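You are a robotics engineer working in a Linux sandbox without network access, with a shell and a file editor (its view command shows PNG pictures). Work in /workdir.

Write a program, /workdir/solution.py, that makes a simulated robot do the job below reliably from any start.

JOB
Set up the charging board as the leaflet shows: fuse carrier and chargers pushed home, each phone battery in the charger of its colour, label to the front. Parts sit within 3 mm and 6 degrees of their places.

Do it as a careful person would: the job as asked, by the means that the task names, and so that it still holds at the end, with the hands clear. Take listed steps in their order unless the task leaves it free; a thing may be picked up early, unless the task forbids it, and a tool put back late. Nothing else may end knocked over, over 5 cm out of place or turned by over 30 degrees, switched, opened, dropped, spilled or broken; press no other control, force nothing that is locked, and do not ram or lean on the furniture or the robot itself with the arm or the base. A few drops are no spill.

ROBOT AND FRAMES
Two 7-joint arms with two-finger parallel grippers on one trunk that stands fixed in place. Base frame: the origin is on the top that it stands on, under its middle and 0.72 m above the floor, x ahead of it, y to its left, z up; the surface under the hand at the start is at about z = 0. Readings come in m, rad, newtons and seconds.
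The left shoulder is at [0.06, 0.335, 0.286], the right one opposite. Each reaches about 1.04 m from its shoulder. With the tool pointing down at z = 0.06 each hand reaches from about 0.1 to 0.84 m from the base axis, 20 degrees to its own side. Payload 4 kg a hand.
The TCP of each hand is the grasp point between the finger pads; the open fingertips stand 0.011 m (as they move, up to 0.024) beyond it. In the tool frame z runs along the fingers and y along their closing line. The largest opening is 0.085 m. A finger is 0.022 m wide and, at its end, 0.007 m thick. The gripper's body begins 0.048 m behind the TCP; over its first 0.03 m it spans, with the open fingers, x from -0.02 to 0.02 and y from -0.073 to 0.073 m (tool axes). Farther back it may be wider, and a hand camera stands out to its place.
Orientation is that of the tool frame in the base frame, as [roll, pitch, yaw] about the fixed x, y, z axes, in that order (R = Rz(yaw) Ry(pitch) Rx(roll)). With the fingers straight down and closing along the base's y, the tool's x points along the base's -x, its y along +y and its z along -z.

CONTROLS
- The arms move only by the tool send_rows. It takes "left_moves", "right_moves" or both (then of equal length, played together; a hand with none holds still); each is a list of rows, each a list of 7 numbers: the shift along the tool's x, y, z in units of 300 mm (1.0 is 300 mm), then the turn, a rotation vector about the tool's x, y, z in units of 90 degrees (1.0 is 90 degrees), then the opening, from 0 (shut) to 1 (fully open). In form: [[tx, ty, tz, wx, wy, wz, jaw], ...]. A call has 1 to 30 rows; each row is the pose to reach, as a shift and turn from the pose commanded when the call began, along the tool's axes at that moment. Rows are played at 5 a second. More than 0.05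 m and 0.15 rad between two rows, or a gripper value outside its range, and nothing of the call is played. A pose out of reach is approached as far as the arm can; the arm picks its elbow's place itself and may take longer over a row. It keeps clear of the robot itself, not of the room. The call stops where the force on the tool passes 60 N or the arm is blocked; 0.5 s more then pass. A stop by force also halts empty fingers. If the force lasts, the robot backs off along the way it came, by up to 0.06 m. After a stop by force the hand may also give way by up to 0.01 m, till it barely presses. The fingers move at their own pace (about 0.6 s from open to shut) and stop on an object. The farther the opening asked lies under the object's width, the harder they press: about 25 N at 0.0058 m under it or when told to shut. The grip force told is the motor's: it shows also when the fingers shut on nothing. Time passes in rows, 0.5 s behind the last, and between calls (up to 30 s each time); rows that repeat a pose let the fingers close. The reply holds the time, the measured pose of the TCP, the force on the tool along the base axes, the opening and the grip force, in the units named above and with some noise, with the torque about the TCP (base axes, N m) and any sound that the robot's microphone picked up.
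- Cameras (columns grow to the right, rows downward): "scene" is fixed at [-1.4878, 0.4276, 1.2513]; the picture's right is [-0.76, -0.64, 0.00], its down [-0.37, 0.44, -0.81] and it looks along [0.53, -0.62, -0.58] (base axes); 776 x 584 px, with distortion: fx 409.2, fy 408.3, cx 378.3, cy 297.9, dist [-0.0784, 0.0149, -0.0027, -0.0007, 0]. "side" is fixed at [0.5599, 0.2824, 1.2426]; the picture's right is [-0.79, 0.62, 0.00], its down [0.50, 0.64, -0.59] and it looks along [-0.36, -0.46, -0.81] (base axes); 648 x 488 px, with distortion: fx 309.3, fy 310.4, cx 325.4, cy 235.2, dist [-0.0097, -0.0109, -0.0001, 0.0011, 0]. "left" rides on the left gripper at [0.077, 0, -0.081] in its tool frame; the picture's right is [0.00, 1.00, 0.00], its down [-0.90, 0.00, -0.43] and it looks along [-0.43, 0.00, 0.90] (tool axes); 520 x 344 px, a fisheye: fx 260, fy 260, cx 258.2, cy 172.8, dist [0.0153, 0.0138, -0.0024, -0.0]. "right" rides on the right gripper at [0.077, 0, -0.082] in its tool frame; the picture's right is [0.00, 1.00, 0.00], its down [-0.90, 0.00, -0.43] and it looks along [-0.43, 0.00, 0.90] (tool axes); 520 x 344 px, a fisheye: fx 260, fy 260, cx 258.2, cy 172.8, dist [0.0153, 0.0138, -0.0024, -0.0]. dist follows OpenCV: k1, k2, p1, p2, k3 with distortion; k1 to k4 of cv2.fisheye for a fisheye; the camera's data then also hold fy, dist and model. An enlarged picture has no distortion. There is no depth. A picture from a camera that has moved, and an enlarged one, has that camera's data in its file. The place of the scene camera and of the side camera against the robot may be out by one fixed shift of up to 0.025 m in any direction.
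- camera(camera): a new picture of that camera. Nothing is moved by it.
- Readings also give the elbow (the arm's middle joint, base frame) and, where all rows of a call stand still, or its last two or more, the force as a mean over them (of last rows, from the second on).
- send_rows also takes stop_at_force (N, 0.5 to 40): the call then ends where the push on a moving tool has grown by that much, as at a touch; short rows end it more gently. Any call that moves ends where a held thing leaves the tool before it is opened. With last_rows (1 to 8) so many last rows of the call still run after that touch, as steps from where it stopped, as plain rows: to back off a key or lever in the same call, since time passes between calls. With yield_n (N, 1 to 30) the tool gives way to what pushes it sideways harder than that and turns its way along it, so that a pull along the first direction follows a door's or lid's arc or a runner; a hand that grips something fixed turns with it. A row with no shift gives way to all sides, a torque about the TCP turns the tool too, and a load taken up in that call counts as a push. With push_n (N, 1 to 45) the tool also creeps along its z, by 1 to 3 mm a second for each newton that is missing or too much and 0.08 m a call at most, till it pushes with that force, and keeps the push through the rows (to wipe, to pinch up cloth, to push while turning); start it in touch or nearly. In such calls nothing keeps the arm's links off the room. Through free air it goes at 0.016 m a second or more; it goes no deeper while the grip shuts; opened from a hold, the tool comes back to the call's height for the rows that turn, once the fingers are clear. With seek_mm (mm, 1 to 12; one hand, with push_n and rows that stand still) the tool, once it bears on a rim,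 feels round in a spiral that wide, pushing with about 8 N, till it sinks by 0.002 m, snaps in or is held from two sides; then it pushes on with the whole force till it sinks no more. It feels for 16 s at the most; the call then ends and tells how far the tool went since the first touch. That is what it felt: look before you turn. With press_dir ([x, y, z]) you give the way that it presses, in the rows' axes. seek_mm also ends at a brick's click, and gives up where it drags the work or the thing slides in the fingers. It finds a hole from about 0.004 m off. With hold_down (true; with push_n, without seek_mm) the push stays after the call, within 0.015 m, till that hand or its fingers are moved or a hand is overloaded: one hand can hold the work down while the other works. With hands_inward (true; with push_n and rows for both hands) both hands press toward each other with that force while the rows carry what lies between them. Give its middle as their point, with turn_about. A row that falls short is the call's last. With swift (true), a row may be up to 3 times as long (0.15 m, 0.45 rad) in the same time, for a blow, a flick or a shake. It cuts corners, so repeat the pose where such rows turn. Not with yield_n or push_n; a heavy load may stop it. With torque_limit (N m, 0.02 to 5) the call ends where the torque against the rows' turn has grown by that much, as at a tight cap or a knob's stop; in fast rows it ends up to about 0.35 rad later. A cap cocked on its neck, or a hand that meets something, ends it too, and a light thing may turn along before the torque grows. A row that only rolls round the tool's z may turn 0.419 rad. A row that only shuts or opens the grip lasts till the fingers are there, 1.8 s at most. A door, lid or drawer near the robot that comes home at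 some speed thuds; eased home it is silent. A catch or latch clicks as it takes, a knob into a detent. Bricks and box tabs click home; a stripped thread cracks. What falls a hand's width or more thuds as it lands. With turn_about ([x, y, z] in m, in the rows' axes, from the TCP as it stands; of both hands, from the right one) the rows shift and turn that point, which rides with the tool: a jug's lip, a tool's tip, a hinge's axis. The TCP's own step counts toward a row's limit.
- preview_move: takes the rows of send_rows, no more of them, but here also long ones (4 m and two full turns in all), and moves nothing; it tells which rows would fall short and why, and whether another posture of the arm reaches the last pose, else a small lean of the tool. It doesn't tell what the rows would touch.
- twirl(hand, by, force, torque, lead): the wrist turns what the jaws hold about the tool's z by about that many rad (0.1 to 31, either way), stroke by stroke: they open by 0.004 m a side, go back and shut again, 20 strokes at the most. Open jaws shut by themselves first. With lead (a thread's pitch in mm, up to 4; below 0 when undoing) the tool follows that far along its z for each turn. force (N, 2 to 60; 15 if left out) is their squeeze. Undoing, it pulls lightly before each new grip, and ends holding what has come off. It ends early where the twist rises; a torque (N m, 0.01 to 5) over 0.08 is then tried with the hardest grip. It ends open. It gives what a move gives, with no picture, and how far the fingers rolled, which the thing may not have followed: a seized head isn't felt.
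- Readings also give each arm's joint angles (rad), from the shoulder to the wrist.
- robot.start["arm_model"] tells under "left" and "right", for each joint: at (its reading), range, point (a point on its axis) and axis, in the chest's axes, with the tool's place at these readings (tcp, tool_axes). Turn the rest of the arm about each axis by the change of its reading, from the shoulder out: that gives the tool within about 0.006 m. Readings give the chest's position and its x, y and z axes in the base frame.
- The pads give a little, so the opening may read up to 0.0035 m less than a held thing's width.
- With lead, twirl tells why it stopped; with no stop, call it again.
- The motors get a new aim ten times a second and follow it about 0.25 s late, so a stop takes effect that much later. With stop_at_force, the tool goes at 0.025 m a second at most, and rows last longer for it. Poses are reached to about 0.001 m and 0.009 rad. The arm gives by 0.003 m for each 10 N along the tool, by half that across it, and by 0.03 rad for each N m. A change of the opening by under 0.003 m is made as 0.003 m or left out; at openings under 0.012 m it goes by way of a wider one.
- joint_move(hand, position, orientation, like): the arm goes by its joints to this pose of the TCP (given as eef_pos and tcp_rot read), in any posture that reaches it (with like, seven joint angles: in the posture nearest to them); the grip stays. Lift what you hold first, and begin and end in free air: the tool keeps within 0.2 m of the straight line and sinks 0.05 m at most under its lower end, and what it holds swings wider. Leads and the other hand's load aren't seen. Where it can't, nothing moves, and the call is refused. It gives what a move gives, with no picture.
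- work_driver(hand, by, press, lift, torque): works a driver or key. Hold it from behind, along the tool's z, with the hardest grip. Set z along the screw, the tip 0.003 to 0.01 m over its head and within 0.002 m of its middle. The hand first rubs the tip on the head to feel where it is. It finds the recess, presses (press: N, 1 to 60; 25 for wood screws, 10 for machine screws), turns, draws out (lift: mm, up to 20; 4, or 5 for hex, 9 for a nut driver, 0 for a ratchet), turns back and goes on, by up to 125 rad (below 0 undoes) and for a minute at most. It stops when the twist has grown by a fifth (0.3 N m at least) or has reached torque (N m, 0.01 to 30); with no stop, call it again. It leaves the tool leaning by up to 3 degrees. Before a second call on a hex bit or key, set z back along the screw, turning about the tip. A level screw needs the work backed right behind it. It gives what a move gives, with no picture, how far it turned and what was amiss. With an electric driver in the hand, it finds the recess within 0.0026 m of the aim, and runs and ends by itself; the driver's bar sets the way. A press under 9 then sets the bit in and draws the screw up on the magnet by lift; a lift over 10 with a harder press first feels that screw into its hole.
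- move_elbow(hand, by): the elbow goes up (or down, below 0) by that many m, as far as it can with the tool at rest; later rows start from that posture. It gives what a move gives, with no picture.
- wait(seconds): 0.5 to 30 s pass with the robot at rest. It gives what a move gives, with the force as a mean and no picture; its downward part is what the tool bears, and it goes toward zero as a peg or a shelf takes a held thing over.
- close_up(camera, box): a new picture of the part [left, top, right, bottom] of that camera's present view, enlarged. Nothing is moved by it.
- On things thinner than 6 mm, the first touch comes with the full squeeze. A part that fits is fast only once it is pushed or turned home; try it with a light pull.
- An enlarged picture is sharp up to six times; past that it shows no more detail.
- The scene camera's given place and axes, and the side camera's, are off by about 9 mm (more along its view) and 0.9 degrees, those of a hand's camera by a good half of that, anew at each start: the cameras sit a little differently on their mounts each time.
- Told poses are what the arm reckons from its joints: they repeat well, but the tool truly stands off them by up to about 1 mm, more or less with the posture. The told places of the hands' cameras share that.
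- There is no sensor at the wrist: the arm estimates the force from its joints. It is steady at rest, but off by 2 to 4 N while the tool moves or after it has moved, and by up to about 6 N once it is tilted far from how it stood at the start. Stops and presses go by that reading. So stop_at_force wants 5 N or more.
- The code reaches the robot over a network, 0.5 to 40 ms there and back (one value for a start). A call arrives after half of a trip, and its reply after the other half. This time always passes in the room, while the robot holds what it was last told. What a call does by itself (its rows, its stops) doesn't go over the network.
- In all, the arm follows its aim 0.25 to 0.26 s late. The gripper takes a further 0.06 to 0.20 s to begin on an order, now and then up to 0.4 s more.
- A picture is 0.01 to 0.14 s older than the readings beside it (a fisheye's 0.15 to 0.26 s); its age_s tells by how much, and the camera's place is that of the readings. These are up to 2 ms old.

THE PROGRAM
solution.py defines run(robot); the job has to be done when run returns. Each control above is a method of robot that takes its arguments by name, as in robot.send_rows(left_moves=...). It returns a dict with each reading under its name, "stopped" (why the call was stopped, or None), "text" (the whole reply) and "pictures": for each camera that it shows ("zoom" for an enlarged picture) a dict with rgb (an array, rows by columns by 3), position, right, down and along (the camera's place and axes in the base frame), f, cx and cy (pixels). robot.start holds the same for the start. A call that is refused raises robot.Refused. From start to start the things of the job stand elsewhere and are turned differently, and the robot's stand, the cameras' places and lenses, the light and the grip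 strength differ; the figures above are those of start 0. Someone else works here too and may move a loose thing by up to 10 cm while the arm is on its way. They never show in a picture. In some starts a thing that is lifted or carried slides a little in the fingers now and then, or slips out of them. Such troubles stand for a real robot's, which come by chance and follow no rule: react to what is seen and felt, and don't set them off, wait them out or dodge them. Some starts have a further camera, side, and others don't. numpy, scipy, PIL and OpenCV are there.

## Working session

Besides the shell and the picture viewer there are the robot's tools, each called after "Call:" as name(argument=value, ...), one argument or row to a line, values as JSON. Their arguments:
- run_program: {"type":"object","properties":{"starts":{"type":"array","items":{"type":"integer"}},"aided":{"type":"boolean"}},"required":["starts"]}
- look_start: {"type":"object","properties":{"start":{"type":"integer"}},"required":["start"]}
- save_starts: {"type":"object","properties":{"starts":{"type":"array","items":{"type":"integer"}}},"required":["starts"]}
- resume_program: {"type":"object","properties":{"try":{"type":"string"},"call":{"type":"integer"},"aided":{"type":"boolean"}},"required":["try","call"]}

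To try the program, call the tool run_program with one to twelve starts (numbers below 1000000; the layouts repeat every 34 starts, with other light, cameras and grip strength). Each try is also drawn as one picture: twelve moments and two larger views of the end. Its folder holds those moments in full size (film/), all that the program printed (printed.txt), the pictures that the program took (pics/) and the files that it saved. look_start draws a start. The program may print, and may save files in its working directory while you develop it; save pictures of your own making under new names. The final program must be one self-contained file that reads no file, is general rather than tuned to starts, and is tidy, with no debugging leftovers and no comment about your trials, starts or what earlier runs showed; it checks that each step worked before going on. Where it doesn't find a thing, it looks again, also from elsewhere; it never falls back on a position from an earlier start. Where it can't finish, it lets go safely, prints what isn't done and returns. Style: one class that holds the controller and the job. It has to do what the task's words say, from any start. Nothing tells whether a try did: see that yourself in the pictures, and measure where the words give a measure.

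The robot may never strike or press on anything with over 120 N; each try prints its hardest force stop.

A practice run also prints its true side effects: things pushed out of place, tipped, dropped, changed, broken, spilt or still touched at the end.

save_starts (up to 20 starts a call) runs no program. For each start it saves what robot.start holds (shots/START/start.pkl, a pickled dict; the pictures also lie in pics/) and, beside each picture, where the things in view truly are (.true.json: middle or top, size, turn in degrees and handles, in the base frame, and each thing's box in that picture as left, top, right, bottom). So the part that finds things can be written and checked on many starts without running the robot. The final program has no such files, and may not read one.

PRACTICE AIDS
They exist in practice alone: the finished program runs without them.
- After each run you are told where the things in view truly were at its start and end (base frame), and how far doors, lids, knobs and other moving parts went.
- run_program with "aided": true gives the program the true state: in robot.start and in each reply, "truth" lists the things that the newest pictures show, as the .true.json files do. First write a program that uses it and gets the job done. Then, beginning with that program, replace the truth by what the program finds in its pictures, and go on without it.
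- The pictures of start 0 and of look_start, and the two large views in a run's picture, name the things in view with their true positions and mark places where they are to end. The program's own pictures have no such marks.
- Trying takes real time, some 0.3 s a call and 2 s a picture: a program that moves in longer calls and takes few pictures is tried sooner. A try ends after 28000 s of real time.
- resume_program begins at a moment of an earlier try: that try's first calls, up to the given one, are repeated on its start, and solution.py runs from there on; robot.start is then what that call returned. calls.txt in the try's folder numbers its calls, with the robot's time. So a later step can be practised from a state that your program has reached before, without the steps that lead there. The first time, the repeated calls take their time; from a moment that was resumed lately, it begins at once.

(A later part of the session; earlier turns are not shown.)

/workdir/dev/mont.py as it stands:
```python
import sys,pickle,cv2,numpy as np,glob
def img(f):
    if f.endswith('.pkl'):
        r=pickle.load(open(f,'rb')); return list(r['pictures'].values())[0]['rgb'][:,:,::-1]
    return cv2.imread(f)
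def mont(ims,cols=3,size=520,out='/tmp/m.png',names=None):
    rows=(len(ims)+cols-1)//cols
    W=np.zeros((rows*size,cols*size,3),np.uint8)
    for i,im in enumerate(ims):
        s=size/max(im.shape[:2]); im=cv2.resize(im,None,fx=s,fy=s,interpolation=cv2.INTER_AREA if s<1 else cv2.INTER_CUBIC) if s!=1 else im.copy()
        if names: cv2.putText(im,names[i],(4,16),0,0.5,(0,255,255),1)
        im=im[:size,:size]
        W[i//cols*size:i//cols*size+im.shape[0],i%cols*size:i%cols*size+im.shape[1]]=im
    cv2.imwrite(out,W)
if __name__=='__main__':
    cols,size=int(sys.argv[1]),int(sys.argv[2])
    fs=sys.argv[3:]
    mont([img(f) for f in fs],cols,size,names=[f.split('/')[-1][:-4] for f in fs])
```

```bash
cd /workdir && sed -n 420,820p dev/main.py
```

```text
    rim = (dot(normal, a) >= 0) & (dot(normal, b) >= 0)
    keep = rim | (dot(ray, a) < -0.1) & (dot(ray, b) < -0.1) & (kind.radius[:, 0] < 1.3 * MM)
    points = (kind.points + kind.radius * np.where(rim[:, None], normal, (a + b) * 0.707))[keep]
    normal, rim, owner = normal[keep], rim[keep], kind.owner[keep]
    enter = entries(kind.cores, eye, points)
    enter[np.arange(len(points)), owner] = np.inf
    beside = entries(kind.cores[kind.painted], eye, points + normal * 1.2 * MM).min(axis=1)
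    outer = rim & kind.painted[owner] & np.isinf(beside)
    points, normal = carry(pose, points), normal @ pose[:3, :3].T
    seen = (enter.min(axis=1) > 1 - 0.6 * MM / norm(eye)) & in_sight(view, points, others)
    if abs(pose[2, 2]) > 0.9 and not part.held:
        seen &= points[:, 2] > pose[2, 3] - kind.sunk
    return points[seen], normal[seen], outer[seen]


def find_edges(view, colour, points, normal, outer, reach):
    """How far along its normal the picture's edge lies from each point, its weight and its merit."""
    if (colour, reach) not in view.layers:
        stack = np.dstack([np.log(view.rgb + 0.08), likeness(view, colour)])
        view.layers[colour, reach] = cv2.GaussianBlur(stack, (0, 0), max(0.6, reach * view.scale / 10))
    taps, each = np.linspace(-1, 1, 15), np.arange(len(points))
    profile = sample(view, view.layers[colour, reach],
                     points[:, None] + normal[:, None] * taps[:, None] * reach)
    change = profile[:, :-2] - profile[:, 2:]
    contrast, like = norm(change[..., :3], axis=2), np.pad(profile[..., 3], ((0, 0), (2, 2)), 'edge')
    fall = np.maximum(0, like[:, :-6] - like[:, 6:])
    if reach > 2.5 * MM:
        strength = np.where(outer[:, None], np.maximum(0, change[..., 3]), contrast * 0.3)
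    else:
        strength = contrast * np.where(outer[:, None], 0.3 + 1.5 * fall, 1)
    best = np.argmax((strength * np.exp(-taps[1:-1] ** 2))[:, 1:-1], axis=1) + 1
    before, peak, after = (strength[each, best + i] for i in (-1, 0, 1))
    fraction = np.clip((after - before) / np.maximum(4 * peak - 2 * before - 2 * after, 1e-6), -0.7, 0.7)
    weight = ramp(peak, 0.03, 0.2) * (peak >= 0.9 * np.maximum(before, after))
    merit = weight * np.where(outer, ramp(fall[each, best], 0, 0.3), 1)
    return (taps[best + 1] + fraction / 7) * reach, weight, merit


def stiffness(axes, shifts, turns):
    """Weights that hold a fit to its start, from the likely shifts (mm) and turns (degrees)."""
    spread = np.r_[np.multiply(shifts, MM), np.radians(turns)]
    both = np.kron(np.eye(2), axes[:3, :3])
    return both * (0.6 * MM / spread) ** 2 @ both.T


def refine(part, views, start, reaches, others, hold=np.zeros((6, 6))):
    """Moves a part's model onto the edges within these reaches (mm). Gives a score and the pose."""
    pose, damping = start, np.diag(np.repeat([0.3, 0.3 * 0.02 ** 2], 3))
    for reach in np.multiply(reaches, MM):
        table = []
        for view in views:
            points, normal, outer = outline(part, pose, view, others)
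            if len(points) > 4:
                table.append(np.c_[normal, np.cross(points - pose[:3, 3], normal), np.where(outer, 1, 0.5),
                                   np.transpose(find_edges(view, part.colour, points, normal, outer, reach))])
        if not table:
            return 0.0, pose
        table = np.concatenate(table)
        slopes, (share, offset, weight, merit) = table[:, :6], table[:, 6:].T
        drift, step = np.r_[(pose - start)[:3, 3], turn_vector(pose @ inv(start))], np.zeros(6)
        for _ in range(4):
            trusted = slopes.T * share * weight / (1 + ((offset - slopes @ step) / (0.2 * reach)) ** 2)
            step = np.linalg.solve(trusted @ slopes + damping + hold, trusted @ offset - hold @ drift)
        pose = frame(turn(step[3:]) @ pose[:3, :3], pose[:3, 3] + step[:3])
    close = np.exp(-((offset - slopes @ step) / (0.3 * reach)) ** 2)
    return np.sum(close * merit * share) / (share.sum() + 4), pose


def paint_match(part, views, pose, others):
    """The share of a part's faces that show its colour, or its label, where the model has them."""
    inner = carry(pose @ part.kind.boxes[0], list(product(np.linspace(-0.8, 0.8, 5), repeat=3)))
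    matches = []
    for view in views:
        eye = view.eye[:3, 3]
        enter = entries(pose @ part.kind.boxes, eye, inner)
        points = eye + (inner - eye) * np.minimum(enter.min(axis=1, keepdims=True), 1)
        like = sample(view, likeness(view, part.colour), points[None])[0]
        match = np.where(part.kind.painted[enter.argmin(axis=1)], like, 1 - like)
        matches += list(match[in_sight(view, points, others)])
    return sum(matches) / (len(matches) + 5)


def levelled(pose):
    """The nearest pose that has one of its axes upright."""
    up = max((s * axis for s in (1, -1) for axis in pose[:3, :3].T), key=Z.dot)
    return frame(turn(unit(np.cross(up, Z)) * np.arccos(min(up[2], 1))) @ pose[:3, :3], pose[:3, 3])


def recognise(part, views, place, others, floor):
    """Tries a part's model about a place, lying and turned every way. Gives a score and the pose."""
    def judged(score, pose, slack):
        sinking = floor - heights(pose @ part.kind.cores).min()
        return (score * (0.3 + 0.7 * paint_match(part, views, pose, others))
                * ramp(sinking, 3 * slack + 4 * MM, slack + 2 * MM)
                * (1 - 0.08 * ramp(apart(pose, levelled(pose))[1], 0.05, 0.2))), pose

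    poses = [frame(turn(Z * heading * np.pi / 6) @ rest, place)
             for rest in [np.eye(3), DOWN, *LYING] for heading in range(12)]
    for keep, reaches in ((20, (16, 16, 8)), (6, (8, 8, 4, 4)), (1, (4, 2, 2, 1.2, 1.2))):
        fits = [judged(*refine(part, views, pose, reaches, others), reaches[-1] * MM) for pose in poses]
        fits.sort(key=lambda fit: -fit[0])
        poses = [start for _, pose in fits[:keep] for start in (pose, levelled(pose))]
    return fits[0]


def likely_places(part, views, xs, ys, floor, twin):
    """Places in an area where the pictures agree on a patch of the part's colour, the best first."""
    levels = floor + np.array([5, 15, 28, 40, 55, 70, 85, 100]) * MM
    grid = np.stack(np.meshgrid(xs, ys, levels), axis=-1).reshape(len(ys), -1, 3)
    points, total, count = grid.reshape(-1, 3), 0, 0
    for view in views:
        like, size = likeness(view, part.colour).copy(), int(part.kind.bulk * view.scale)
        for hull in project(view, corners(np.r_[view.fingers, twin])).clip(-5000, 5000):
            cv2.fillConvexPoly(like, cv2.convexHull(hull.astype(np.int32)), 0)
        if part.kind is BATTERY:
            like = cv2.morphologyEx(like, cv2.MORPH_CLOSE, np.ones((size, size)))
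        patch = cv2.blur(like, (size, size)) - 2 * cv2.blur(like, (3 * size, 3 * size))
        seen = in_sight(view, points)
        total, count = total + np.sqrt(sample(view, patch, grid).clip(0)).ravel() * seen, count + seen
    votes, places = total / (count + 0.5) * (count > 1), []
    while len(places) < 5 and votes.max() > 0.15:
        places.append(points[votes.argmax()])
        votes[norm((points - places[-1]) * [1, 1, 0.4], axis=1) < 1.3 * part.kind.bulk] = 0
    return places


def reads_upside_down(views, pose):
    """Whether the word on the fuse carrier's head matches better with the carrier turned round."""
    word = cv2.putText(np.zeros((70, 200), np.uint8), 'FUSE', (8, 56), cv2.FONT_HERSHEY_SIMPLEX, 2, 255, 8)
    left, top, wide, high = cv2.boundingRect(word)
    word = cv2.resize(word[top:top + high, left:left + wide], (62, 18), interpolation=cv2.INTER_AREA)
    word = cv2.GaussianBlur(word.astype(np.float32), (0, 0), 1)
    down, right = np.mgrid[-15:16, -37:38] * MM / 4
    face = carry(pose, np.dstack([-down, -right, np.full(down.shape, 7 * MM)]))
    patches = [sample(view, view.rgb.mean(axis=2), face) for view in views]
    upright, turned = (sum(cv2.matchTemplate(patch, template, cv2.TM_CCOEFF_NORMED).max()
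                           for patch in patches) for template in (word, np.rot90(word, 2).copy()))
    return turned > upright


# -------------------------------------------------------------------------- controller and job

class BoardSetter:
    """Works with one hand at a time, and looks through that hand's camera."""

    def __init__(self, robot):
        self.robot, self.state = robot, robot.start
        self.setbacks = (RuntimeError, robot.Refused)
        self.cameras = {}
        for self.hand in SIDES:
            picture = robot.camera(camera=self.hand)['pictures'][self.hand]
            self.cameras[self.hand] = SimpleNamespace(
                mount=inv(self.tool) @ self.told_eye(picture), error=np.eye(4), f=picture['f'],
                centre=np.array([picture['cx'], picture['cy']]), size=picture['rgb'].shape[1::-1])
        self.jaw, self.load = OPEN, None
        self.strip, self.floor, self.row, self.stands = None, 12 * MM, None, []
        self.fuse = self.new_part('fuse carrier', FUSE, 'black')
        self.chargers = [self.new_part(f'{colour} charger', CHARGER, colour) for colour in STEP_ORDER]
        self.batteries = [self.new_part(f'{host.colour} phone battery', BATTERY, host.colour, host)
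                          for host in self.chargers]
        self.parts = [self.fuse, *self.chargers, *self.batteries]

    @staticmethod
    def new_part(name, kind, colour, host=None):
        return SimpleNamespace(name=name, kind=kind, colour=colour, host=host, pose=None,
                               guess=None, views=None, held=False, pushed=False, done=False)

    @staticmethod
    def told_eye(picture):
        axes = np.transpose([picture['right'], picture['down'], picture['along']])
        return frame(axes, picture['position'])

    # What is known of the robot and of the table.

    @property
    def tool(self):
        rotation = Rotation.from_euler('xyz', self.state[f'{self.hand}_tcp_rot'])
        return frame(rotation.as_matrix(), self.state[f'{self.hand}_eef_pos'])

    @property
    def width(self):
        return self.state[f'{self.hand}_grip_width']

    def things(self, without=None):
        """Boxes of the mat and of all that is known to be on it."""
        boxes = [box((400, 0, self.floor / MM - 50), (2000, 2000, 100)), *self.stands]
        if self.strip is not None:
            boxes += [self.strip @ box((0.3, -20, -16), (76, 388, 32)),
                      self.strip @ box((-2, -20, -41), (110, 430, 18))]
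        for part in self.parts:
            if part is not without and part.pose is not None and not part.held:
                boxes += list(part.pose @ part.kind.solid)
        return np.array(boxes)

    def things_near(self, place, part, reach=0.08):
        boxes = self.things(part)
        return boxes[gaps(frame(np.eye(3) * reach, place)[None], boxes)[0] < 0]

    def ceiling(self):
        """The height above which the hand and its load may go anywhere."""
        unseen = any(part.pose is None for part in self.parts)
        top = max(heights(self.things()).max(), self.floor + STRIP_HEIGHT)
        return top + HEADROOM + 0.03 * unseen

    def overhang(self, tools):
        """How far the hand and its load hang below the grasp point at these poses."""
        boxes = gripper(self.width)
        if self.load:
            boxes = np.r_[boxes, inv(self.load.tool) @ self.load.part.kind.solid]
        return -(tools[..., 2, :3] @ corners(boxes).reshape(-1, 3).T).min()

    def home(self, part):
        if part.host:
            return part.host.pose @ frame(place=(8 * MM, 0, 37.5 * MM))
        if part is self.fuse:
            return self.strip @ frame(place=HOLES[-1] + Z * 8 * MM)
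        return self.strip @ frame(place=(0, (2 - self.row.index(part.colour)) * PITCH, 11 * MM))

    # Moving.

    def rows(self, poses):
        steps = inv(self.tool) @ poses
        return np.c_[steps[:, :3, 3] / 0.3, turn_vector(steps) / (np.pi / 2),
                     np.full(len(steps), self.jaw / OPEN)].tolist()

    def send(self, rows, **options):
        self.state = self.robot.send_rows(**{f'{self.hand}_moves': rows}, **options)
        self.check_load()

    def check_load(self):
        if self.load and (self.width < self.load.width - 5 * MM
                          or 'left the tool' in (self.state['stopped'] or '')):
            part = self.load.part
            self.forget_load()
            part.pose, part.guess = None, np.r_[self.tool[:2, 3], self.floor + 0.02]
            raise RuntimeError('it slipped out of the fingers')

    def forget_load(self):
        part = self.load.part
        part.pose, part.held, self.load = self.tool @ inv(self.load.tool), False, None

    def stay(self, count=1, **options):
        self.send([[0, 0, 0, 0, 0, 0, self.jaw / OPEN]] * count, **options)

    def set_jaw(self, opening):
        self.jaw = opening
        self.stay()

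    def follow(self, poses):
        for first in range(0, len(poses), 24):
            stretch = poses[first:first + 24]
            self.send(self.rows(np.r_[stretch, stretch[-1:]]))
            distance, angle = apart(self.tool, stretch[-1])
            if distance > 8 * MM or angle > 0.06:
                raise RuntimeError(f'the arm fell short ({self.state["stopped"]})')

    def glide(self, goal, stride=0.04):
        if np.any(np.greater(apart(self.tool, goal), (2 * MM, 0.015))):
            self.follow(between(self.tool, goal, stride=stride))

    def feel(self, goal, back=np.zeros(3)):
        """Lines up at an offset from the goal, then goes slowly toward it and stops at a touch."""
        start = shifted(goal, back) if back.any() else self.tool
        path = np.r_[between(self.tool, start, stride=0.01), between(start, goal, stride=0.01)]
        self.send(self.rows(path[:30]), stop_at_force=8)

    def rise(self, height):
        self.glide(shifted(self.tool, Z * max(0, height - self.tool[2, 3])))

    def swing_to(self, goal):
        """Goes by the joints, through free air, into the arm's usual posture."""
        self.state = self.robot.joint_move(
            hand=self.hand, position=goal[:3, 3].tolist(), like=posture(self.hand, goal)[0].tolist(),
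            orientation=Rotation.from_matrix(goal[:3, :3]).as_euler('xyz').tolist())
        self.check_load()

    def travel(self, goal, jaw=None):
        """Goes up to the ceiling, across, and down to the goal."""
        side, start = SIDES[self.hand], self.tool
        wrist = self.state[f'{self.hand}_joint angles'][6] + side * twist(start, goal)
        laps = round(side * (posture(self.hand, goal)[0][6] - wrist) / (2 * np.pi))
        level = self.ceiling() + self.overhang(np.r_[[start], between(start, goal, laps)])
        self.rise(level)
        self.jaw = self.jaw if jaw is None else jaw
        path = between(self.tool, shifted(goal, Z * max(0, level - goal[2, 3])), laps)
        outline_of_path = np.r_[path[::len(path) // 24 + 1], [path[-1], goal]]
        preview = self.robot.preview_move(**{f'{self.hand}_moves': self.rows(outline_of_path)})
        if 'fall short' in preview['text']:
            level = self.ceiling() + 0.14
            self.rise(level)
            self.swing_to(shifted(goal, Z * max(0, level - goal[2, 3])))
        else:
            self.follow(path)
        self.glide(goal)

    def parking_place(self):
        return frame(DOWN, (0.36, 0.38 * SIDES[self.hand], 0.3))

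    def use(self, hand):
        """Parks the other hand, if that one was at work."""
        if hand != self.hand:
            self.travel(self.parking_place(), OPEN)
            self.hand = hand

    def use_hand_near(self, place):
        if place[1] * SIDES[self.hand] < -0.16:
            self.use('left' if place[1] > 0 else 'right')

    # Looking.

    def snap(self, point, radius):
        """An enlarged picture of what lies about a point, taken with the arm at rest."""
        self.state = self.robot.wait(seconds=0.5)
        camera = self.cameras[self.hand]
        local = carry(inv(self.tool @ camera.mount @ camera.error), point)
        middle = camera.centre + camera.f * np.arctan2(norm(local[:2]), local[2]) * unit(local[:2])
        half = camera.f * radius / norm(local)
        part = np.clip([middle - half, middle + half], 0, np.subtract(camera.size, 1))
        picture = self.robot.close_up(camera=self.hand, box=part.ravel().tolist())['pictures']['zoom']
        return SimpleNamespace(
            rgb=np.asarray(picture['rgb'], np.float32) / 255, eye=self.told_eye(picture) @ camera.error,
            f=picture['f'], centre=np.array([picture['cx'], picture['cy']]), layers={},
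            scale=picture['f'] / local[2], fingers=self.tool @ gripper(self.width)[2:])

    def look(self, point, offset, radius, rotation=DOWN):
        """A picture from the given offset, or from higher up where the hand cannot go there."""
        camera, offset = self.cameras[self.hand], np.array(offset)
        goal = frame(rotation, point + offset - rotation @ camera.mount[:3, 3])
        lacking = self.ceiling() - heights(goal @ gripper(OPEN)).min()
        goal = shifted(goal, offset / offset[2] * max(0, lacking))
        goal = min((shifted(goal, Z * lift) for lift in np.arange(6) * 0.03),
                   key=lambda pose: max(1, posture(self.hand, pose)[1]) + pose[2, 3])
        self.travel(goal, OPEN)
        return self.snap(point, radius)

    def find_strip(self):
        """Finds the strip by its holes, looking from straight before it in the end."""
        height = self.floor + STRIP_HEIGHT
        for x, y in product((0.45, 0.35, 0.55), (0, -0.15, 0.15)):
            place = np.array([x, y, height])
            for _ in range(3):
                votes, strip = match_strip(self.look(place, (-0.1, 0, 0.3), 0.23), height)
                if votes < 6:
                    break
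                if votes > 10 and norm((strip[:3, 3] - place)[:2]) < 0.04:
                    return strip
                place = np.r_[strip[:2, 3], height]
        raise RuntimeError('the strip is not to be seen')

    def calibrate(self):
        """Measures the strip, and how this hand's camera sits, from pictures at many angles."""
        side, camera = SIDES[self.hand], self.cameras[self.hand]
        stations = [(0.03, 0.25, 0, 0, 0), (-0.04, 0.18, 0, 0.4, 0), (0.1, 0.18, -0.5, 0, 0),
                    (0, 0.18, 0.45, -0.3, 0), (0.03, 0.18, 0, -0.5, 1.5), (0.07, 0.19, 0, 0, 3),
                    (0, 0.19, 0, 0, 1.5), (0.1, 0.18, 0, 0, 0)]
        for further in (1, 1.2, 1.4):
            strip, views = self.find_strip(), []
            for along, distance, roll, pitch, yaw in stations:
                rotation = turn(X * side * roll) @ turn(Y * pitch) @ turn(Z * side * yaw) @ DOWN
                offset = -rotation @ camera.mount[:3, 2] * distance * further
                views.append(self.look(carry(strip, Y * side * along), offset, distance / 2, rotation))
            try:
                error, self.strip = adjust(views, strip)
            except RuntimeError:
                continue
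            camera.error, self.floor = camera.error @ error, self.strip[2, 3] - STRIP_HEIGHT
            return
        raise RuntimeError(f'the {self.hand} camera could not be measured against the strip')

    def read_leaflet(self):
        """Reads which charger goes into which socket from the leaflet behind the strip."""
        for pitch, y in product((-0.5, -0.3), (-0.14, -0.06, -0.22, 0.04, 0.14)):
            place = carry(self.strip, (0.16, y, -0.01))
            self.row = read_row(self.look(place, (-0.28, 0.04, 0.22), 0.13, turn(Y * pitch) @ DOWN))
            if self.row:
                return
        raise RuntimeError('the leaflet could not be read')

    def candidates(self, part, views, xs, ys):
        twin = [other.pose @ other.kind.solid for other in self.parts
                if other is not part and other.colour == part.colour and other.pose is not None]
        return likely_places(part, views, xs, ys, self.floor, np.reshape(twin, (-1, 4, 4)))

    def inspect(self, part, place, angle=0.0):
        """Looks for a part about a place from two sides, and measures it and its neighbours."""
        self.use_hand_near(place)
        views = [self.look(place, turn(Z * angle) @ [-0.09, side * 0.07, 0.18], 0.075)
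                 for side in np.array([1, -1]) * (1 if self.tool[1, 3] > place[1] else -1)]
        area, fits = np.arange(-0.07, 0.07, 0.003), []
        for start in [place, *self.candidates(part, views, place[0] + area, place[1] + area)[:3]]:
            fits.append(recognise(part, views, start, self.things_near(start, part), self.floor))
            if fits[-1][0] > 1.35 * RECOGNISED:
                break
        score, pose = max(fits, key=lambda fit: fit[0])
        if score < RECOGNISED:
            return False
        if part is self.fuse and pose[2, 2] > 0.7 and reads_upside_down(views, pose):
            pose = pose @ frame(turn(Z * np.pi))
        part.pose, part.views = pose, views
        for other in self.parts:
            if other is not part and other.pose is not None and apart(other.pose, pose)[0] < 0.06:
```

```bash
cd /workdir && sed -n 820,1300p dev/main.py
```

```text
            if other is not part and other.pose is not None and apart(other.pose, pose)[0] < 0.06:
                self.remeasure(other, views, stiffness(other.pose, (2, 2, 1), (3, 3, 3)))
        return norm(pose[:3, 3] - place) < 0.04 or self.inspect(part, pose[:3, 3], angle)

    def search(self, parts):
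        """Looks over the whole mat for these parts, from ever other places, and then from close by."""
        views = []
        for x, aside, angle in ((0.36, 0, 0), (0.48, 0, 0.5), (0.3, 0.06, -0.5)):
            for hand in sorted(SIDES, key=lambda hand: hand != self.hand):
                self.use(hand)
                views += [self.look(np.array([x, y * SIDES[hand], self.floor]), (-0.12, aside, 0.29), 0.2)
                          for y in (0.38, 0.24, 0.1)]
            area = np.arange(0.16, 0.6, 0.005), np.arange(-0.52, 0.52, 0.005)
            parts = [part for part in parts if not any(
                self.inspect(part, place, angle) for place in self.candidates(part, views, *area))]
            if not parts:
                return
        raise RuntimeError(f'not to be seen: {", ".join(part.name for part in parts)}')

    def remeasure(self, part, views, hold):
        """Corrects a part's pose by these pictures. Tells whether it is still about there."""
        others = self.things_near(part.pose[:3, 3], part)
        if self.load:
            others = np.r_[others, self.tool @ inv(self.load.tool) @ self.load.part.kind.solid]
        score, pose = refine(part, views, part.pose, (4, 4, 2, 2, 1.2, 1.2), others, hold)
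        there = score > 0.8 * RECOGNISED and apart(pose, part.pose)[0] < 6 * MM
        if there:
            part.pose = pose
        return there

    def locate(self, part):
        """Measures a part where it was last, or else finds it anew."""
        place = part.guess if part.pose is None else part.pose[:3, 3]
        if place is None or not (self.inspect(part, place) or self.inspect(part, place, 0.5)):
            part.pose = None
            self.search([part])

    def note_stands(self):
        """Adds the rails, the battery holders and the fuse carrier's tube to what is in the way."""
        def on_floor(pose, *block):
            heading = np.arctan2(pose[1, 0], pose[0, 0])
            return frame(turn(Z * heading), [*pose[:2, 3], self.floor]) @ box(*block)

        self.stands = [on_floor(part.pose, (0, 0, 6), (16, 44, 12))
                       for part in self.batteries if part.pose[2, 2] > 0.95]
        places = np.array([part.pose[:3, 3] for part in self.chargers])
        lines = [(part.pose, carry(inv(part.pose), places) / MM) for part in self.chargers]
        line, local = max(lines, key=lambda line: np.sum(np.abs(line[1][:, 0]) < 4))
        along = local[np.abs(local[:, 0]) < 4, 1]
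        length = np.ptp(along) + 60 + 140 * (len(places) - len(along))
        self.stands += [on_floor(line, (x, (along.min() + along.max()) / 2, 12.5), (6, length, 25))
                        for x in (-23, 23)]
        first, second = (on_level(view, dark_spots(view), self.floor + 18 * MM)
                         for view in self.fuse.views)
        tubes = [a for a, b in product(first, second) if norm(a - b) < 2.5 * MM
                 and norm(a - self.fuse.pose[:3, 3]) > 14 * MM]
        if self.fuse.pose[2, 2] > 0.9:
            tubes = [self.fuse.pose[:3, 3]]
        self.stands += [on_floor(frame(place=tube), (0, 0, 9), (14.5, 14.5, 18)) for tube in tubes]

    def check_strip(self):
        """Follows the strip, with all that is in it, if it has been moved."""
        seated = [part for part in self.chargers if part.done]
        if seated:
            expected = self.home(seated[0])
            self.locate(seated[0])
            change = seated[0].pose @ inv(expected)
        else:
            change = self.find_strip() @ inv(self.strip)
        strip = change @ self.strip
        strip = frame(turn(Z * np.arctan2(strip[1, 0], strip[0, 0])), [*strip[:2, 3], self.strip[2, 3]])
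        if norm(carry(strip, SCREWS) - carry(self.strip, SCREWS), axis=1).max() > 6 * MM:
            self.strip = strip
            for part in self.parts:
                if part.done:
                    part.pose = self.home(part)

    # Planning.

    def best_move(self, part, hand, pose, targets):
        """The cheapest pinch that takes a part from a pose to one of the (target, added cost)."""
        leaflet = self.strip @ frame(turn(Y * 0.62), (0.11, 0, -0.06)) @ box((50, 0, 165), (100, 900, 330))
        obstacles = [np.r_[inv(at) @ np.r_[self.things_near(at[:3, 3], part, 0.14), [leaflet]],
                           part.kind.solid] for at in (pose, *(target for target, _ in targets))]
        options, best = pinches(part.kind, pose), SimpleNamespace(cost=WORST_COST, target=None)
        tools = np.reshape([pinch.tool for pinch in options], (-1, 4, 4))
        at_start = [pinch.cost for pinch in options] + strain(hand, pose @ tools)
        costs = np.array([at_start + added + strain(hand, target @ tools) for target, added in targets])
        crowded = {}
        for goal, index in zip(*np.unravel_index(np.argsort(costs, axis=None), costs.shape)):
            pinch, cost = options[index], costs[goal, index]
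            if cost >= best.cost:
                break
            openings = pinch.width + np.array([4.5, 8, 14]) * MM
            if index not in crowded:
                crowded[index] = crowding(pinch, openings, obstacles[0])
            if cost + crowded[index].min() < best.cost:
                from_above = SimpleNamespace(**{**vars(pinch), 'up': targets[goal][0][2, :3]})
                total = cost + crowded[index] + crowding(from_above, openings, obstacles[1 + goal]) / 2
                if total.min() < best.cost:
                    best = SimpleNamespace(**{**vars(pinch), 'cost': total.min()}, hand=hand, part=part,
                                           opening=openings[total.argmin()], target=targets[goal][0])
        return best

    def resting_places(self, part):
        """Poses of a part lying on the freest spot of the mat before the strip."""
        things = self.things(part)[1:]
        spots = [np.array([x, y, self.floor]) for x in np.arange(-0.17, -0.11, 0.02) + self.strip[0, 3]
                 for y in np.arange(-0.14, 0.14, 0.02)]
        spot = max(spots, key=lambda spot: gaps(frame(np.eye(3) * MM, spot)[None], things).min())
        poses = [frame(turn(Z * heading * np.pi / 4) @ rest, spot)
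                 for rest in LYING[:2 if part.kind is BATTERY else 4] for heading in range(8)]
        return [shifted(pose, Z * (self.floor - heights(pose @ part.kind.solid).min())) for pose in poses]

    def plan(self, part):
        """A move into the part's seat, or else to a place on the mat from which there is one."""
        home, count = self.home(part), part.kind.headings
        seats = [(home @ frame(turn(Z * 2 * np.pi * k / count)), DETOUR_COST * (k > 0))
                 for k in range(count)]
        hands, moves = sorted(SIDES, key=lambda hand: -SIDES[hand] * part.pose[1, 3]), []
        for resting, hand in product((False, True), hands):
            targets = seats
            if resting:
                targets = [(pose, self.best_move(part, hand, pose, seats).cost / 2 + DETOUR_COST)
                           for pose in self.resting_places(part)]
            moves.append(self.best_move(part, hand, part.pose, targets))
            moves[-1].resting = resting
            if moves[-1].cost < WORST_COST / 2:
                break
        move = min(moves, key=lambda move: move.cost)
        if move.target is None:
            raise RuntimeError('the fingers cannot get at it')
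        return move

    # Handling.

    def pick(self, move):
        part = move.part
        self.use(move.hand)
        up, goal = part.pose[:3, :3] @ move.up, part.pose @ move.tool
        depth = heights(part.pose @ part.kind.solid).max() - heights(goal @ gripper(move.width)).min()
        self.travel(shifted(goal, up * (depth + 15 * MM)), move.opening)
        view = self.snap(part.pose[:3, 3], 0.05)
        if not self.remeasure(part, [view], stiffness(np.eye(4), (1, 1, 0.3), (0.5, 0.5, 1))):
            raise RuntimeError('it is no longer where it was')
        goal = part.pose @ move.tool
        self.feel(goal, up * (depth + 15 * MM))
        if apart(self.tool, goal)[0] > 2.5 * MM:
            raise RuntimeError('something is in the way of the fingers')
        self.set_jaw(0)
        if not -4 * MM < self.width - move.width < 2.5 * MM:
            self.set_jaw(move.opening)
            raise RuntimeError('the fingers did not close on it')
        taken = inv(part.pose) @ self.tool
        move.tool = move.tool @ frame(place=(inv(move.tool) @ taken)[:3, 3] * [1, 0, 1])
        move.origin, move.width, part.held, part.pushed, self.load = part.pose, self.width, True, False, move
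        self.glide(shifted(self.tool, up * 20 * MM), stride=0.008)

    def check_grip(self, view):
        """Measures how the load sits between the pads, where it may have slid."""
        move, tool = self.load, self.tool
        pose, downhill = tool @ inv(move.tool), unit(tool[2, 1] * tool[:3, 1] - Z)
        hold = stiffness(tool, (1.5, 0.3, 2), (0.5, 2, 0.5))
        fits = [refine(move.part, [view], shifted(pose, downhill * slide * MM), (4, 4, 2, 2, 1.2, 1.2),
                       np.empty((0, 4, 4)), hold) for slide in range(0, 25, 4)]
        score, pose = max(fits, key=lambda fit: fit[0] - 0.002 * apart(fit[1], pose)[0] / MM)
        if score > 0.7 * RECOGNISED:
            move.tool = inv(pose) @ tool

    def check_seat(self, part, view):
        """Corrects the place of a part's seat by a picture from just above it."""
        if part.host:
            return self.remeasure(part.host, [view], stiffness(self.strip, (2, 2, 0.3), (0.2, 0.2, 0.7)))
        holes, spots = match_holes(view, self.strip, 7 * MM)
        if len(holes):
            seen = on_level(view, spots, self.strip[2, 3])
            self.strip = shifted(self.strip, np.median(seen - carry(self.strip, holes), axis=0))
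        return len(holes) > 0

    def hover(self, target):
        goal = target @ self.load.tool
        self.travel(shifted(goal, Z * (self.ceiling() + self.overhang(goal) - goal[2, 3])))

    def insert(self, move, trust_seat):
        """Lowers the load into its seat as far as it goes freely, and pushes it if held from above."""
        part = move.part
        heading = inv(self.home(part)) @ move.target

        def height():
            return (self.tool @ inv(move.tool))[2, 3] - self.home(part)[2, 3]

        self.hover(move.target)
        for _ in range(3):
            middle = self.home(part)[:3, 3] + Z * height() / 2
            view = self.snap(middle, 0.08)
            self.check_grip(view)
            if not (self.check_seat(part, view) or trust_seat):
                raise RuntimeError('its seat is not where it was')
            goal = self.home(part) @ heading @ move.tool
            self.feel(shifted(goal, -Z * 3 * MM), Z * (height() + 3 * MM))
            downward = (-self.tool[2, :3]).tolist()
            if height() > part.kind.catch + 5 * MM:
                self.stay(push_n=9, seek_mm=4, press_dir=downward)
            if height() < part.kind.catch + 5 * MM:
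                break
            self.glide(shifted(goal, Z * (height() + 15 * MM)), stride=0.008)
        else:
            raise RuntimeError('it does not enter its seat')
        if downward[2] > 0.9 and apart(heading, np.eye(4))[1] < 0.1:
            self.stay(8, push_n=part.kind.push, press_dir=downward)
            part.pushed = part.kind is BATTERY or 'snap' in self.state['text']
        self.release()

    def lay_down(self, target):
        self.hover(target)
        self.check_grip(self.snap((self.tool @ inv(self.load.tool))[:3, 3], 0.06))
        goal = target @ self.load.tool
        self.feel(shifted(goal, -Z * MM), Z * (self.tool[2, 3] - goal[2, 3]))
        self.release()

    def release(self):
        opening = self.load.opening
        self.forget_load()
        self.set_jaw(opening)
        self.glide(shifted(self.tool, Z * 25 * MM), stride=0.01)

    def press(self, part):
        """Presses a part home from above, with the fingers shut."""
        top = corners(part.pose @ part.kind.solid).reshape(-1, 3)
        spot = top[np.argsort(top[:, 2])[-4:]].mean(axis=0)
        goal = frame(self.strip[:3, :3] @ DOWN, spot + Z * fingertip(0))
        self.travel(shifted(goal, Z * 10 * MM), 0)
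        self.feel(shifted(goal, -Z * (part.kind.catch + 4 * MM)))
        self.stay(8, push_n=1.2 * part.kind.push)
        self.glide(shifted(goal, Z * 10 * MM))
        part.pushed = True

    def let_go(self):
        """Puts a load back where it was taken, or lowers it where it is, and lifts the hand clear."""
        try:
            if self.load:
                self.lay_down(self.load.origin)
        except self.setbacks:
            if self.load:
                self.feel(shifted(self.tool, Z * (self.floor - self.tool[2, 3])))
                self.release()
        self.rise(self.ceiling() + self.overhang(self.tool))

    # The job.

    def fit(self, part):
        """Looks at a part and does what it still needs, until it is seen to be home."""
        part.done, setback = False, False
        for _ in range(ATTEMPTS):
            try:
                if setback:
                    self.let_go()
                    self.check_strip()
                self.locate(part)
                offset = inv(self.home(part)) @ part.pose
                aside, above, angle = norm(offset[:2, 3]), offset[2, 3], norm(turn_vector(offset))
                in_seat = aside < 3 * MM and above < part.kind.catch + 5 * MM and angle < np.radians(6)
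                if in_seat and part.pushed and above < 2.5 * MM:
                    part.done = True
                    return
                if in_seat:
                    self.press(part)
                elif part.pushed and not setback:
                    raise RuntimeError('it does not look seated')
                else:
                    move = self.plan(part)
                    self.pick(move)
                    if move.resting:
                        self.lay_down(move.target)
                    else:
                        self.insert(move, trust_seat=setback)
                setback = False
            except self.setbacks as trouble:
                print(f'{part.name}: {trouble}; looking again')
                setback = True
        raise RuntimeError(f'the {part.name} could not be fitted')

    def review(self):
        """Looks along the finished board, and goes back to any part that is not in its place."""
        for y in (2, 0.5, -1, -2.5):
            place = carry(self.strip, (0, y * PITCH, 0.03))
            self.use_hand_near(place)
            views = [self.look(place, (-0.12, side * 0.05, 0.18), 0.1) for side in (1, -1)]
            for part in self.parts:
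                if abs(carry(inv(self.strip), part.pose[:3, 3])[1] / PITCH - y) < 0.75:
                    there = self.remeasure(part, views, stiffness(self.strip, (3, 3, 3), (4, 4, 4)))
                    distance, angle = apart(part.pose, self.home(part))
                    if not (there and distance < 3 * MM and angle < np.radians(6)):
                        self.fit(part)

    def prepare(self):
        for self.hand in SIDES:
            self.swing_to(self.parking_place())
        self.calibrate()
        self.read_leaflet()
        self.use('left')
        self.calibrate()
        self.search([*self.chargers, *self.batteries, self.fuse])
        self.note_stands()

    def run(self):
        try:
            self.prepare()
            for part in self.parts:
                self.fit(part)
            self.review()
        except self.setbacks as trouble:
            print(f'Stopped: {trouble}')
        try:
            self.let_go()
            self.travel(self.parking_place(), OPEN)
        except self.setbacks as trouble:
            print(f'The {self.hand} hand is not parked: {trouble}')
        left = [part.name for part in self.parts if not part.done]
        print(f'Not done: {", ".join(left)}' if left else 'The charging board is set up.')


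def run(robot):
    BoardSetter(robot).run()
```

```bash
cd /workdir && cat dev/wrap.py dev/off.py dev/ed.py dev/build.sh; ls runs | tail -20; nproc
```

```text
# ---- development wrapper (not part of the final program)
import pickle, time, traceback, builtins
LOG = open('log.txt', 'w', buffering=1)
np.set_printoptions(precision=1, suppress=True, linewidth=200)
def log(*a): builtins.print(*a, file=LOG)
def print(*a): builtins.print(*a); log('PRINT', *a)
def brief(T):
    if T is None: return 'None'
    return '%s%s' % (T[:3, 3] * 1000, Rotation.from_matrix(T[:3, :3]).as_euler('xyz', degrees=True))
import warnings; warnings.simplefilter('ignore')
DEV = SimpleNamespace(n=0, calls=0, truth={}, depth=0, job=None)
class Spy:
    def __init__(s, r): s._r = r; s.start = r.start; s.Refused = r.Refused
    def __getattr__(s, name):
        def call(**kw):
            DEV.calls += 1
            r = getattr(s._r, name)(**kw)
            for t in r.get('truth') or []: DEV.truth[t['name']] = t
            if name in ('send_rows', 'joint_move'):
                h = kw.get('hand') or ('left' if 'left_moves' in kw else 'right')
                ex = [l[:150] for l in r['text'].split('\n') if not l.startswith(('left_', 'right_', 'chest', 'clock', 'left joints', 'right joints'))]
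                opt = {k: v for k, v in kw.items() if k in ('stop_at_force', 'push_n', 'seek_mm')}
                log('    .%d %.1f %s %s' % (DEV.calls, r['clock'], 'JM' if name == 'joint_move' else len(kw[h + '_moves']), h[0]), np.array(r[h + '_eef_pos']) * 1000, 'F', r[h + '_force'], 'w%.1f' % (r[h + '_grip_width'] * 1000), 'q', np.array(r[h + '_joint angles']), 'el%.2f' % r[h + '_elbow'][2], opt or '', ex or '')
            if name == 'preview_move' and 'fall short' in r['text']: log('    PREVIEW', r['text'][:200].replace('\n', ' '))
            return r
        return call
def truth(part):
    t = DEV.truth.get(part.name)
    return '' if not t else 'TRUE %s yaw %s tilt %s' % (np.array(t['centre']) * 1000, (t['yaw'] + 270) % 360 - 180, t['tilt'])
def centre(part, pose):
    c = corners(pose @ part.kind.solid).reshape(-1, 3); l = corners(part.kind.solid).reshape(-1, 3)
    return carry(pose, (l.min(0) + l.max(0)) / 2) * 1000
def trace(name, after=None):
    f = getattr(BoardSetter, name)
    def g(self, *a, **k):
        t = time.process_time()
        try: r = f(self, *a, **k)
        except Exception as e:
            log('  %s FAILED %r' % (name, e)); raise
        log('  %s %.1fs' % (name, time.process_time() - t), after(self, r, *a) if after else '')
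        return r
    setattr(BoardSetter, name, g)
def dump(self, v, *a):
    DEV.n += 1; v.id = DEV.n
    if CONFIG.get('dump', True):
        pickle.dump(dict(vars(v), rgb=(v.rgb * 255).round().astype(np.uint8), layers={}, tool=self.tool, hand=self.hand, floor=self.floor, strip=self.strip, stands=self.stands, poses={p.name: p.pose for p in self.parts}, load=self.load and (self.load.part.name, self.load.tool), truth=dict(DEV.truth), point=a[0]), open('v%03d.pkl' % DEV.n, 'wb'))
    return 'v%03d' % DEV.n
trace('snap', dump)
trace('find_strip', lambda s, r: brief(r))
trace('calibrate', lambda s, r: 'error %s strip %s' % (brief(s.cameras[s.hand].error), brief(s.strip)))
trace('read_leaflet', lambda s, r: s.row)
trace('candidates', lambda s, r, p, *a: '%s %s' % (p.name, [(x * 1000).round().astype(int).tolist() for x in r]))
trace('inspect', lambda s, r, p, *a: '%s %s %s c%s %s' % (p.name, r, brief(p.pose), centre(p, p.pose) if r else '', truth(p)))
trace('remeasure', lambda s, r, p, *a: '%s %s %.2f %s c%s %s' % (p.name, r, DEV.last, brief(p.pose), centre(p, p.pose), truth(p)))
trace('note_stands', lambda s, r: [(b[:3, 3] * 1000).round().tolist() for b in s.stands[5:]])
trace('check_strip', lambda s, r: brief(s.strip))
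trace('plan', lambda s, m, p: '%s %s cost %.1f open %.1f rest %s grip %s target %s' % (p.name, m.hand, m.cost, m.opening * 1000, m.resting, brief(m.tool), brief(m.target)))
trace('pick', lambda s, r, m: brief(m.tool))
trace('check_grip', lambda s, r, v: 'grip %s c%s %s' % (brief(s.load.tool), centre(s.load.part, s.tool @ inv(s.load.tool)), truth(s.load.part)))
trace('check_seat', lambda s, r, p, v: '%s home %s' % (r, brief(s.home(p))))
trace('insert'); trace('press'); trace('lay_down'); trace('let_go'); trace('search'); trace('review')
trace('fit', lambda s, r, p: 'DONE %s offset %s %s' % (p.name, brief(inv(s.home(p)) @ p.pose), truth(p)))
_refine, _recognise, _match = refine, recognise, match_strip
def refine(*a):
    r = _refine(*a); DEV.last = r[0]
    if a[0].held: log('     inhand %.2f' % r[0], centre(a[0], r[1]))
    return r
def recognise(part, views, place, *a):
    r = _recognise(part, views, place, *a); log('     recognise', part.name, [v.id for v in views], place * 1000, '%.2f' % r[0], brief(r[1])); return r
def match_strip(*a):
    r = _match(*a); log('     votes %.1f' % r[0]); return r
def run(robot):
    job = DEV.job = BoardSetter(Spy(robot))
    if 'setup' in CONFIG: CONFIG['setup'](job)
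    try: job.run()
    except Exception:
        log(traceback.format_exc()); builtins.print(traceback.format_exc()[-900:])
    log('CPU %.0f calls %d pictures %d' % (time.process_time(), DEV.calls, DEV.n))
CONFIG = {}
import sys,pickle,warnings,time; warnings.simplefilter('ignore')
sys.path.insert(0,'/workdir/dev')
import main as M
from main import *
from mont import mont
np.set_printoptions(precision=1,suppress=True,linewidth=200)
def V(run,n):
    d=pickle.load(open(f'/workdir/runs/{run}/v{n:03d}.pkl','rb')); v=SimpleNamespace(**d); v.rgb=v.rgb.astype(np.float32)/255; return v
def brief(T): return 'None' if T is None else '%s%s'%(T[:3,3]*1000,Rotation.from_matrix(T[:3,:3]).as_euler('xyz',degrees=True))
def J(v,known=True):
    j=BoardSetter.__new__(BoardSetter); j.load=None; j.strip,j.floor,j.stands=v.strip,v.floor,v.stands; j.row=['red','yellow','green','blue','orange']; j.hand=v.hand
    j.fuse=j.new_part('fuse carrier',FUSE,'black'); j.chargers=[j.new_part(f'{c} charger',CHARGER,c) for c in STEP_ORDER]
    j.batteries=[j.new_part(f'{h.colour} phone battery',BATTERY,h.colour,h) for h in j.chargers]; j.parts=[j.fuse,*j.chargers,*j.batteries]
    j.by={p.name:p for p in j.parts}
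    if known:
        for p in j.parts: p.pose=v.poses[p.name]
    return j
def bgr(v): return np.ascontiguousarray((v.rgb[:,:,::-1]*255).astype(np.uint8))
def draw(v,part,pose,others=np.empty((0,4,4)),crop=0.05,size=400):
    im=bgr(v); c=project(v,pose[:3,3]); r=crop*v.f/((pose[:3,3]-v.eye[:3,3])@v.eye[:3,2]); k=size/2/r
    im=cv2.warpAffine(im,np.array([[k,0,size/2-k*c[0]],[0,k,size/2-k*c[1]]]),(size,size),flags=cv2.INTER_CUBIC)
    p,n,o=outline(part,pose,v,others)
    for q,oo in zip((project(v,p)-c)*k+size/2,o): cv2.circle(im,(int(round(q[0]*8)),int(round(q[1]*8))),10,(255,0,255) if oo else (255,255,0),-1,cv2.LINE_AA,3)
    return im
if __name__=='__main__':
    run,cols,size=sys.argv[1],int(sys.argv[2]),int(sys.argv[3]); ns=[int(a) for a in sys.argv[4:]]
    mont([bgr(V(run,n)) for n in ns],cols,size,names=[str(n) for n in ns])
s=open('/workdir/dev/main.py').read()
def rep(a,b):
    global s
    assert s.count(a)==1,(s.count(a),a)
    s=s.replace(a,b)
def cut(a,b,new):
    global s
    assert s.count(a)==1,(s.count(a),a)
    i=s.index(a); j=s.index(b,i); s=s[:i]+new+s[j:]
def save(): open('/workdir/dev/main.py','w').write(s)
#!/bin/bash
# build.sh [extra.py]: dev solution = main + wrapper + extra
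cd /workdir; cat dev/main.py dev/wrap.py $1 > solution.py
011_start32
011_start33
011_start9
012_start31
013_start31
014_start1
014_start13
014_start15
014_start19
014_start3
014_start30
014_start6
014_start7
015_start15
015_start19
015_start3
015_start6
016_start20
017_start20
018_start20
2
```

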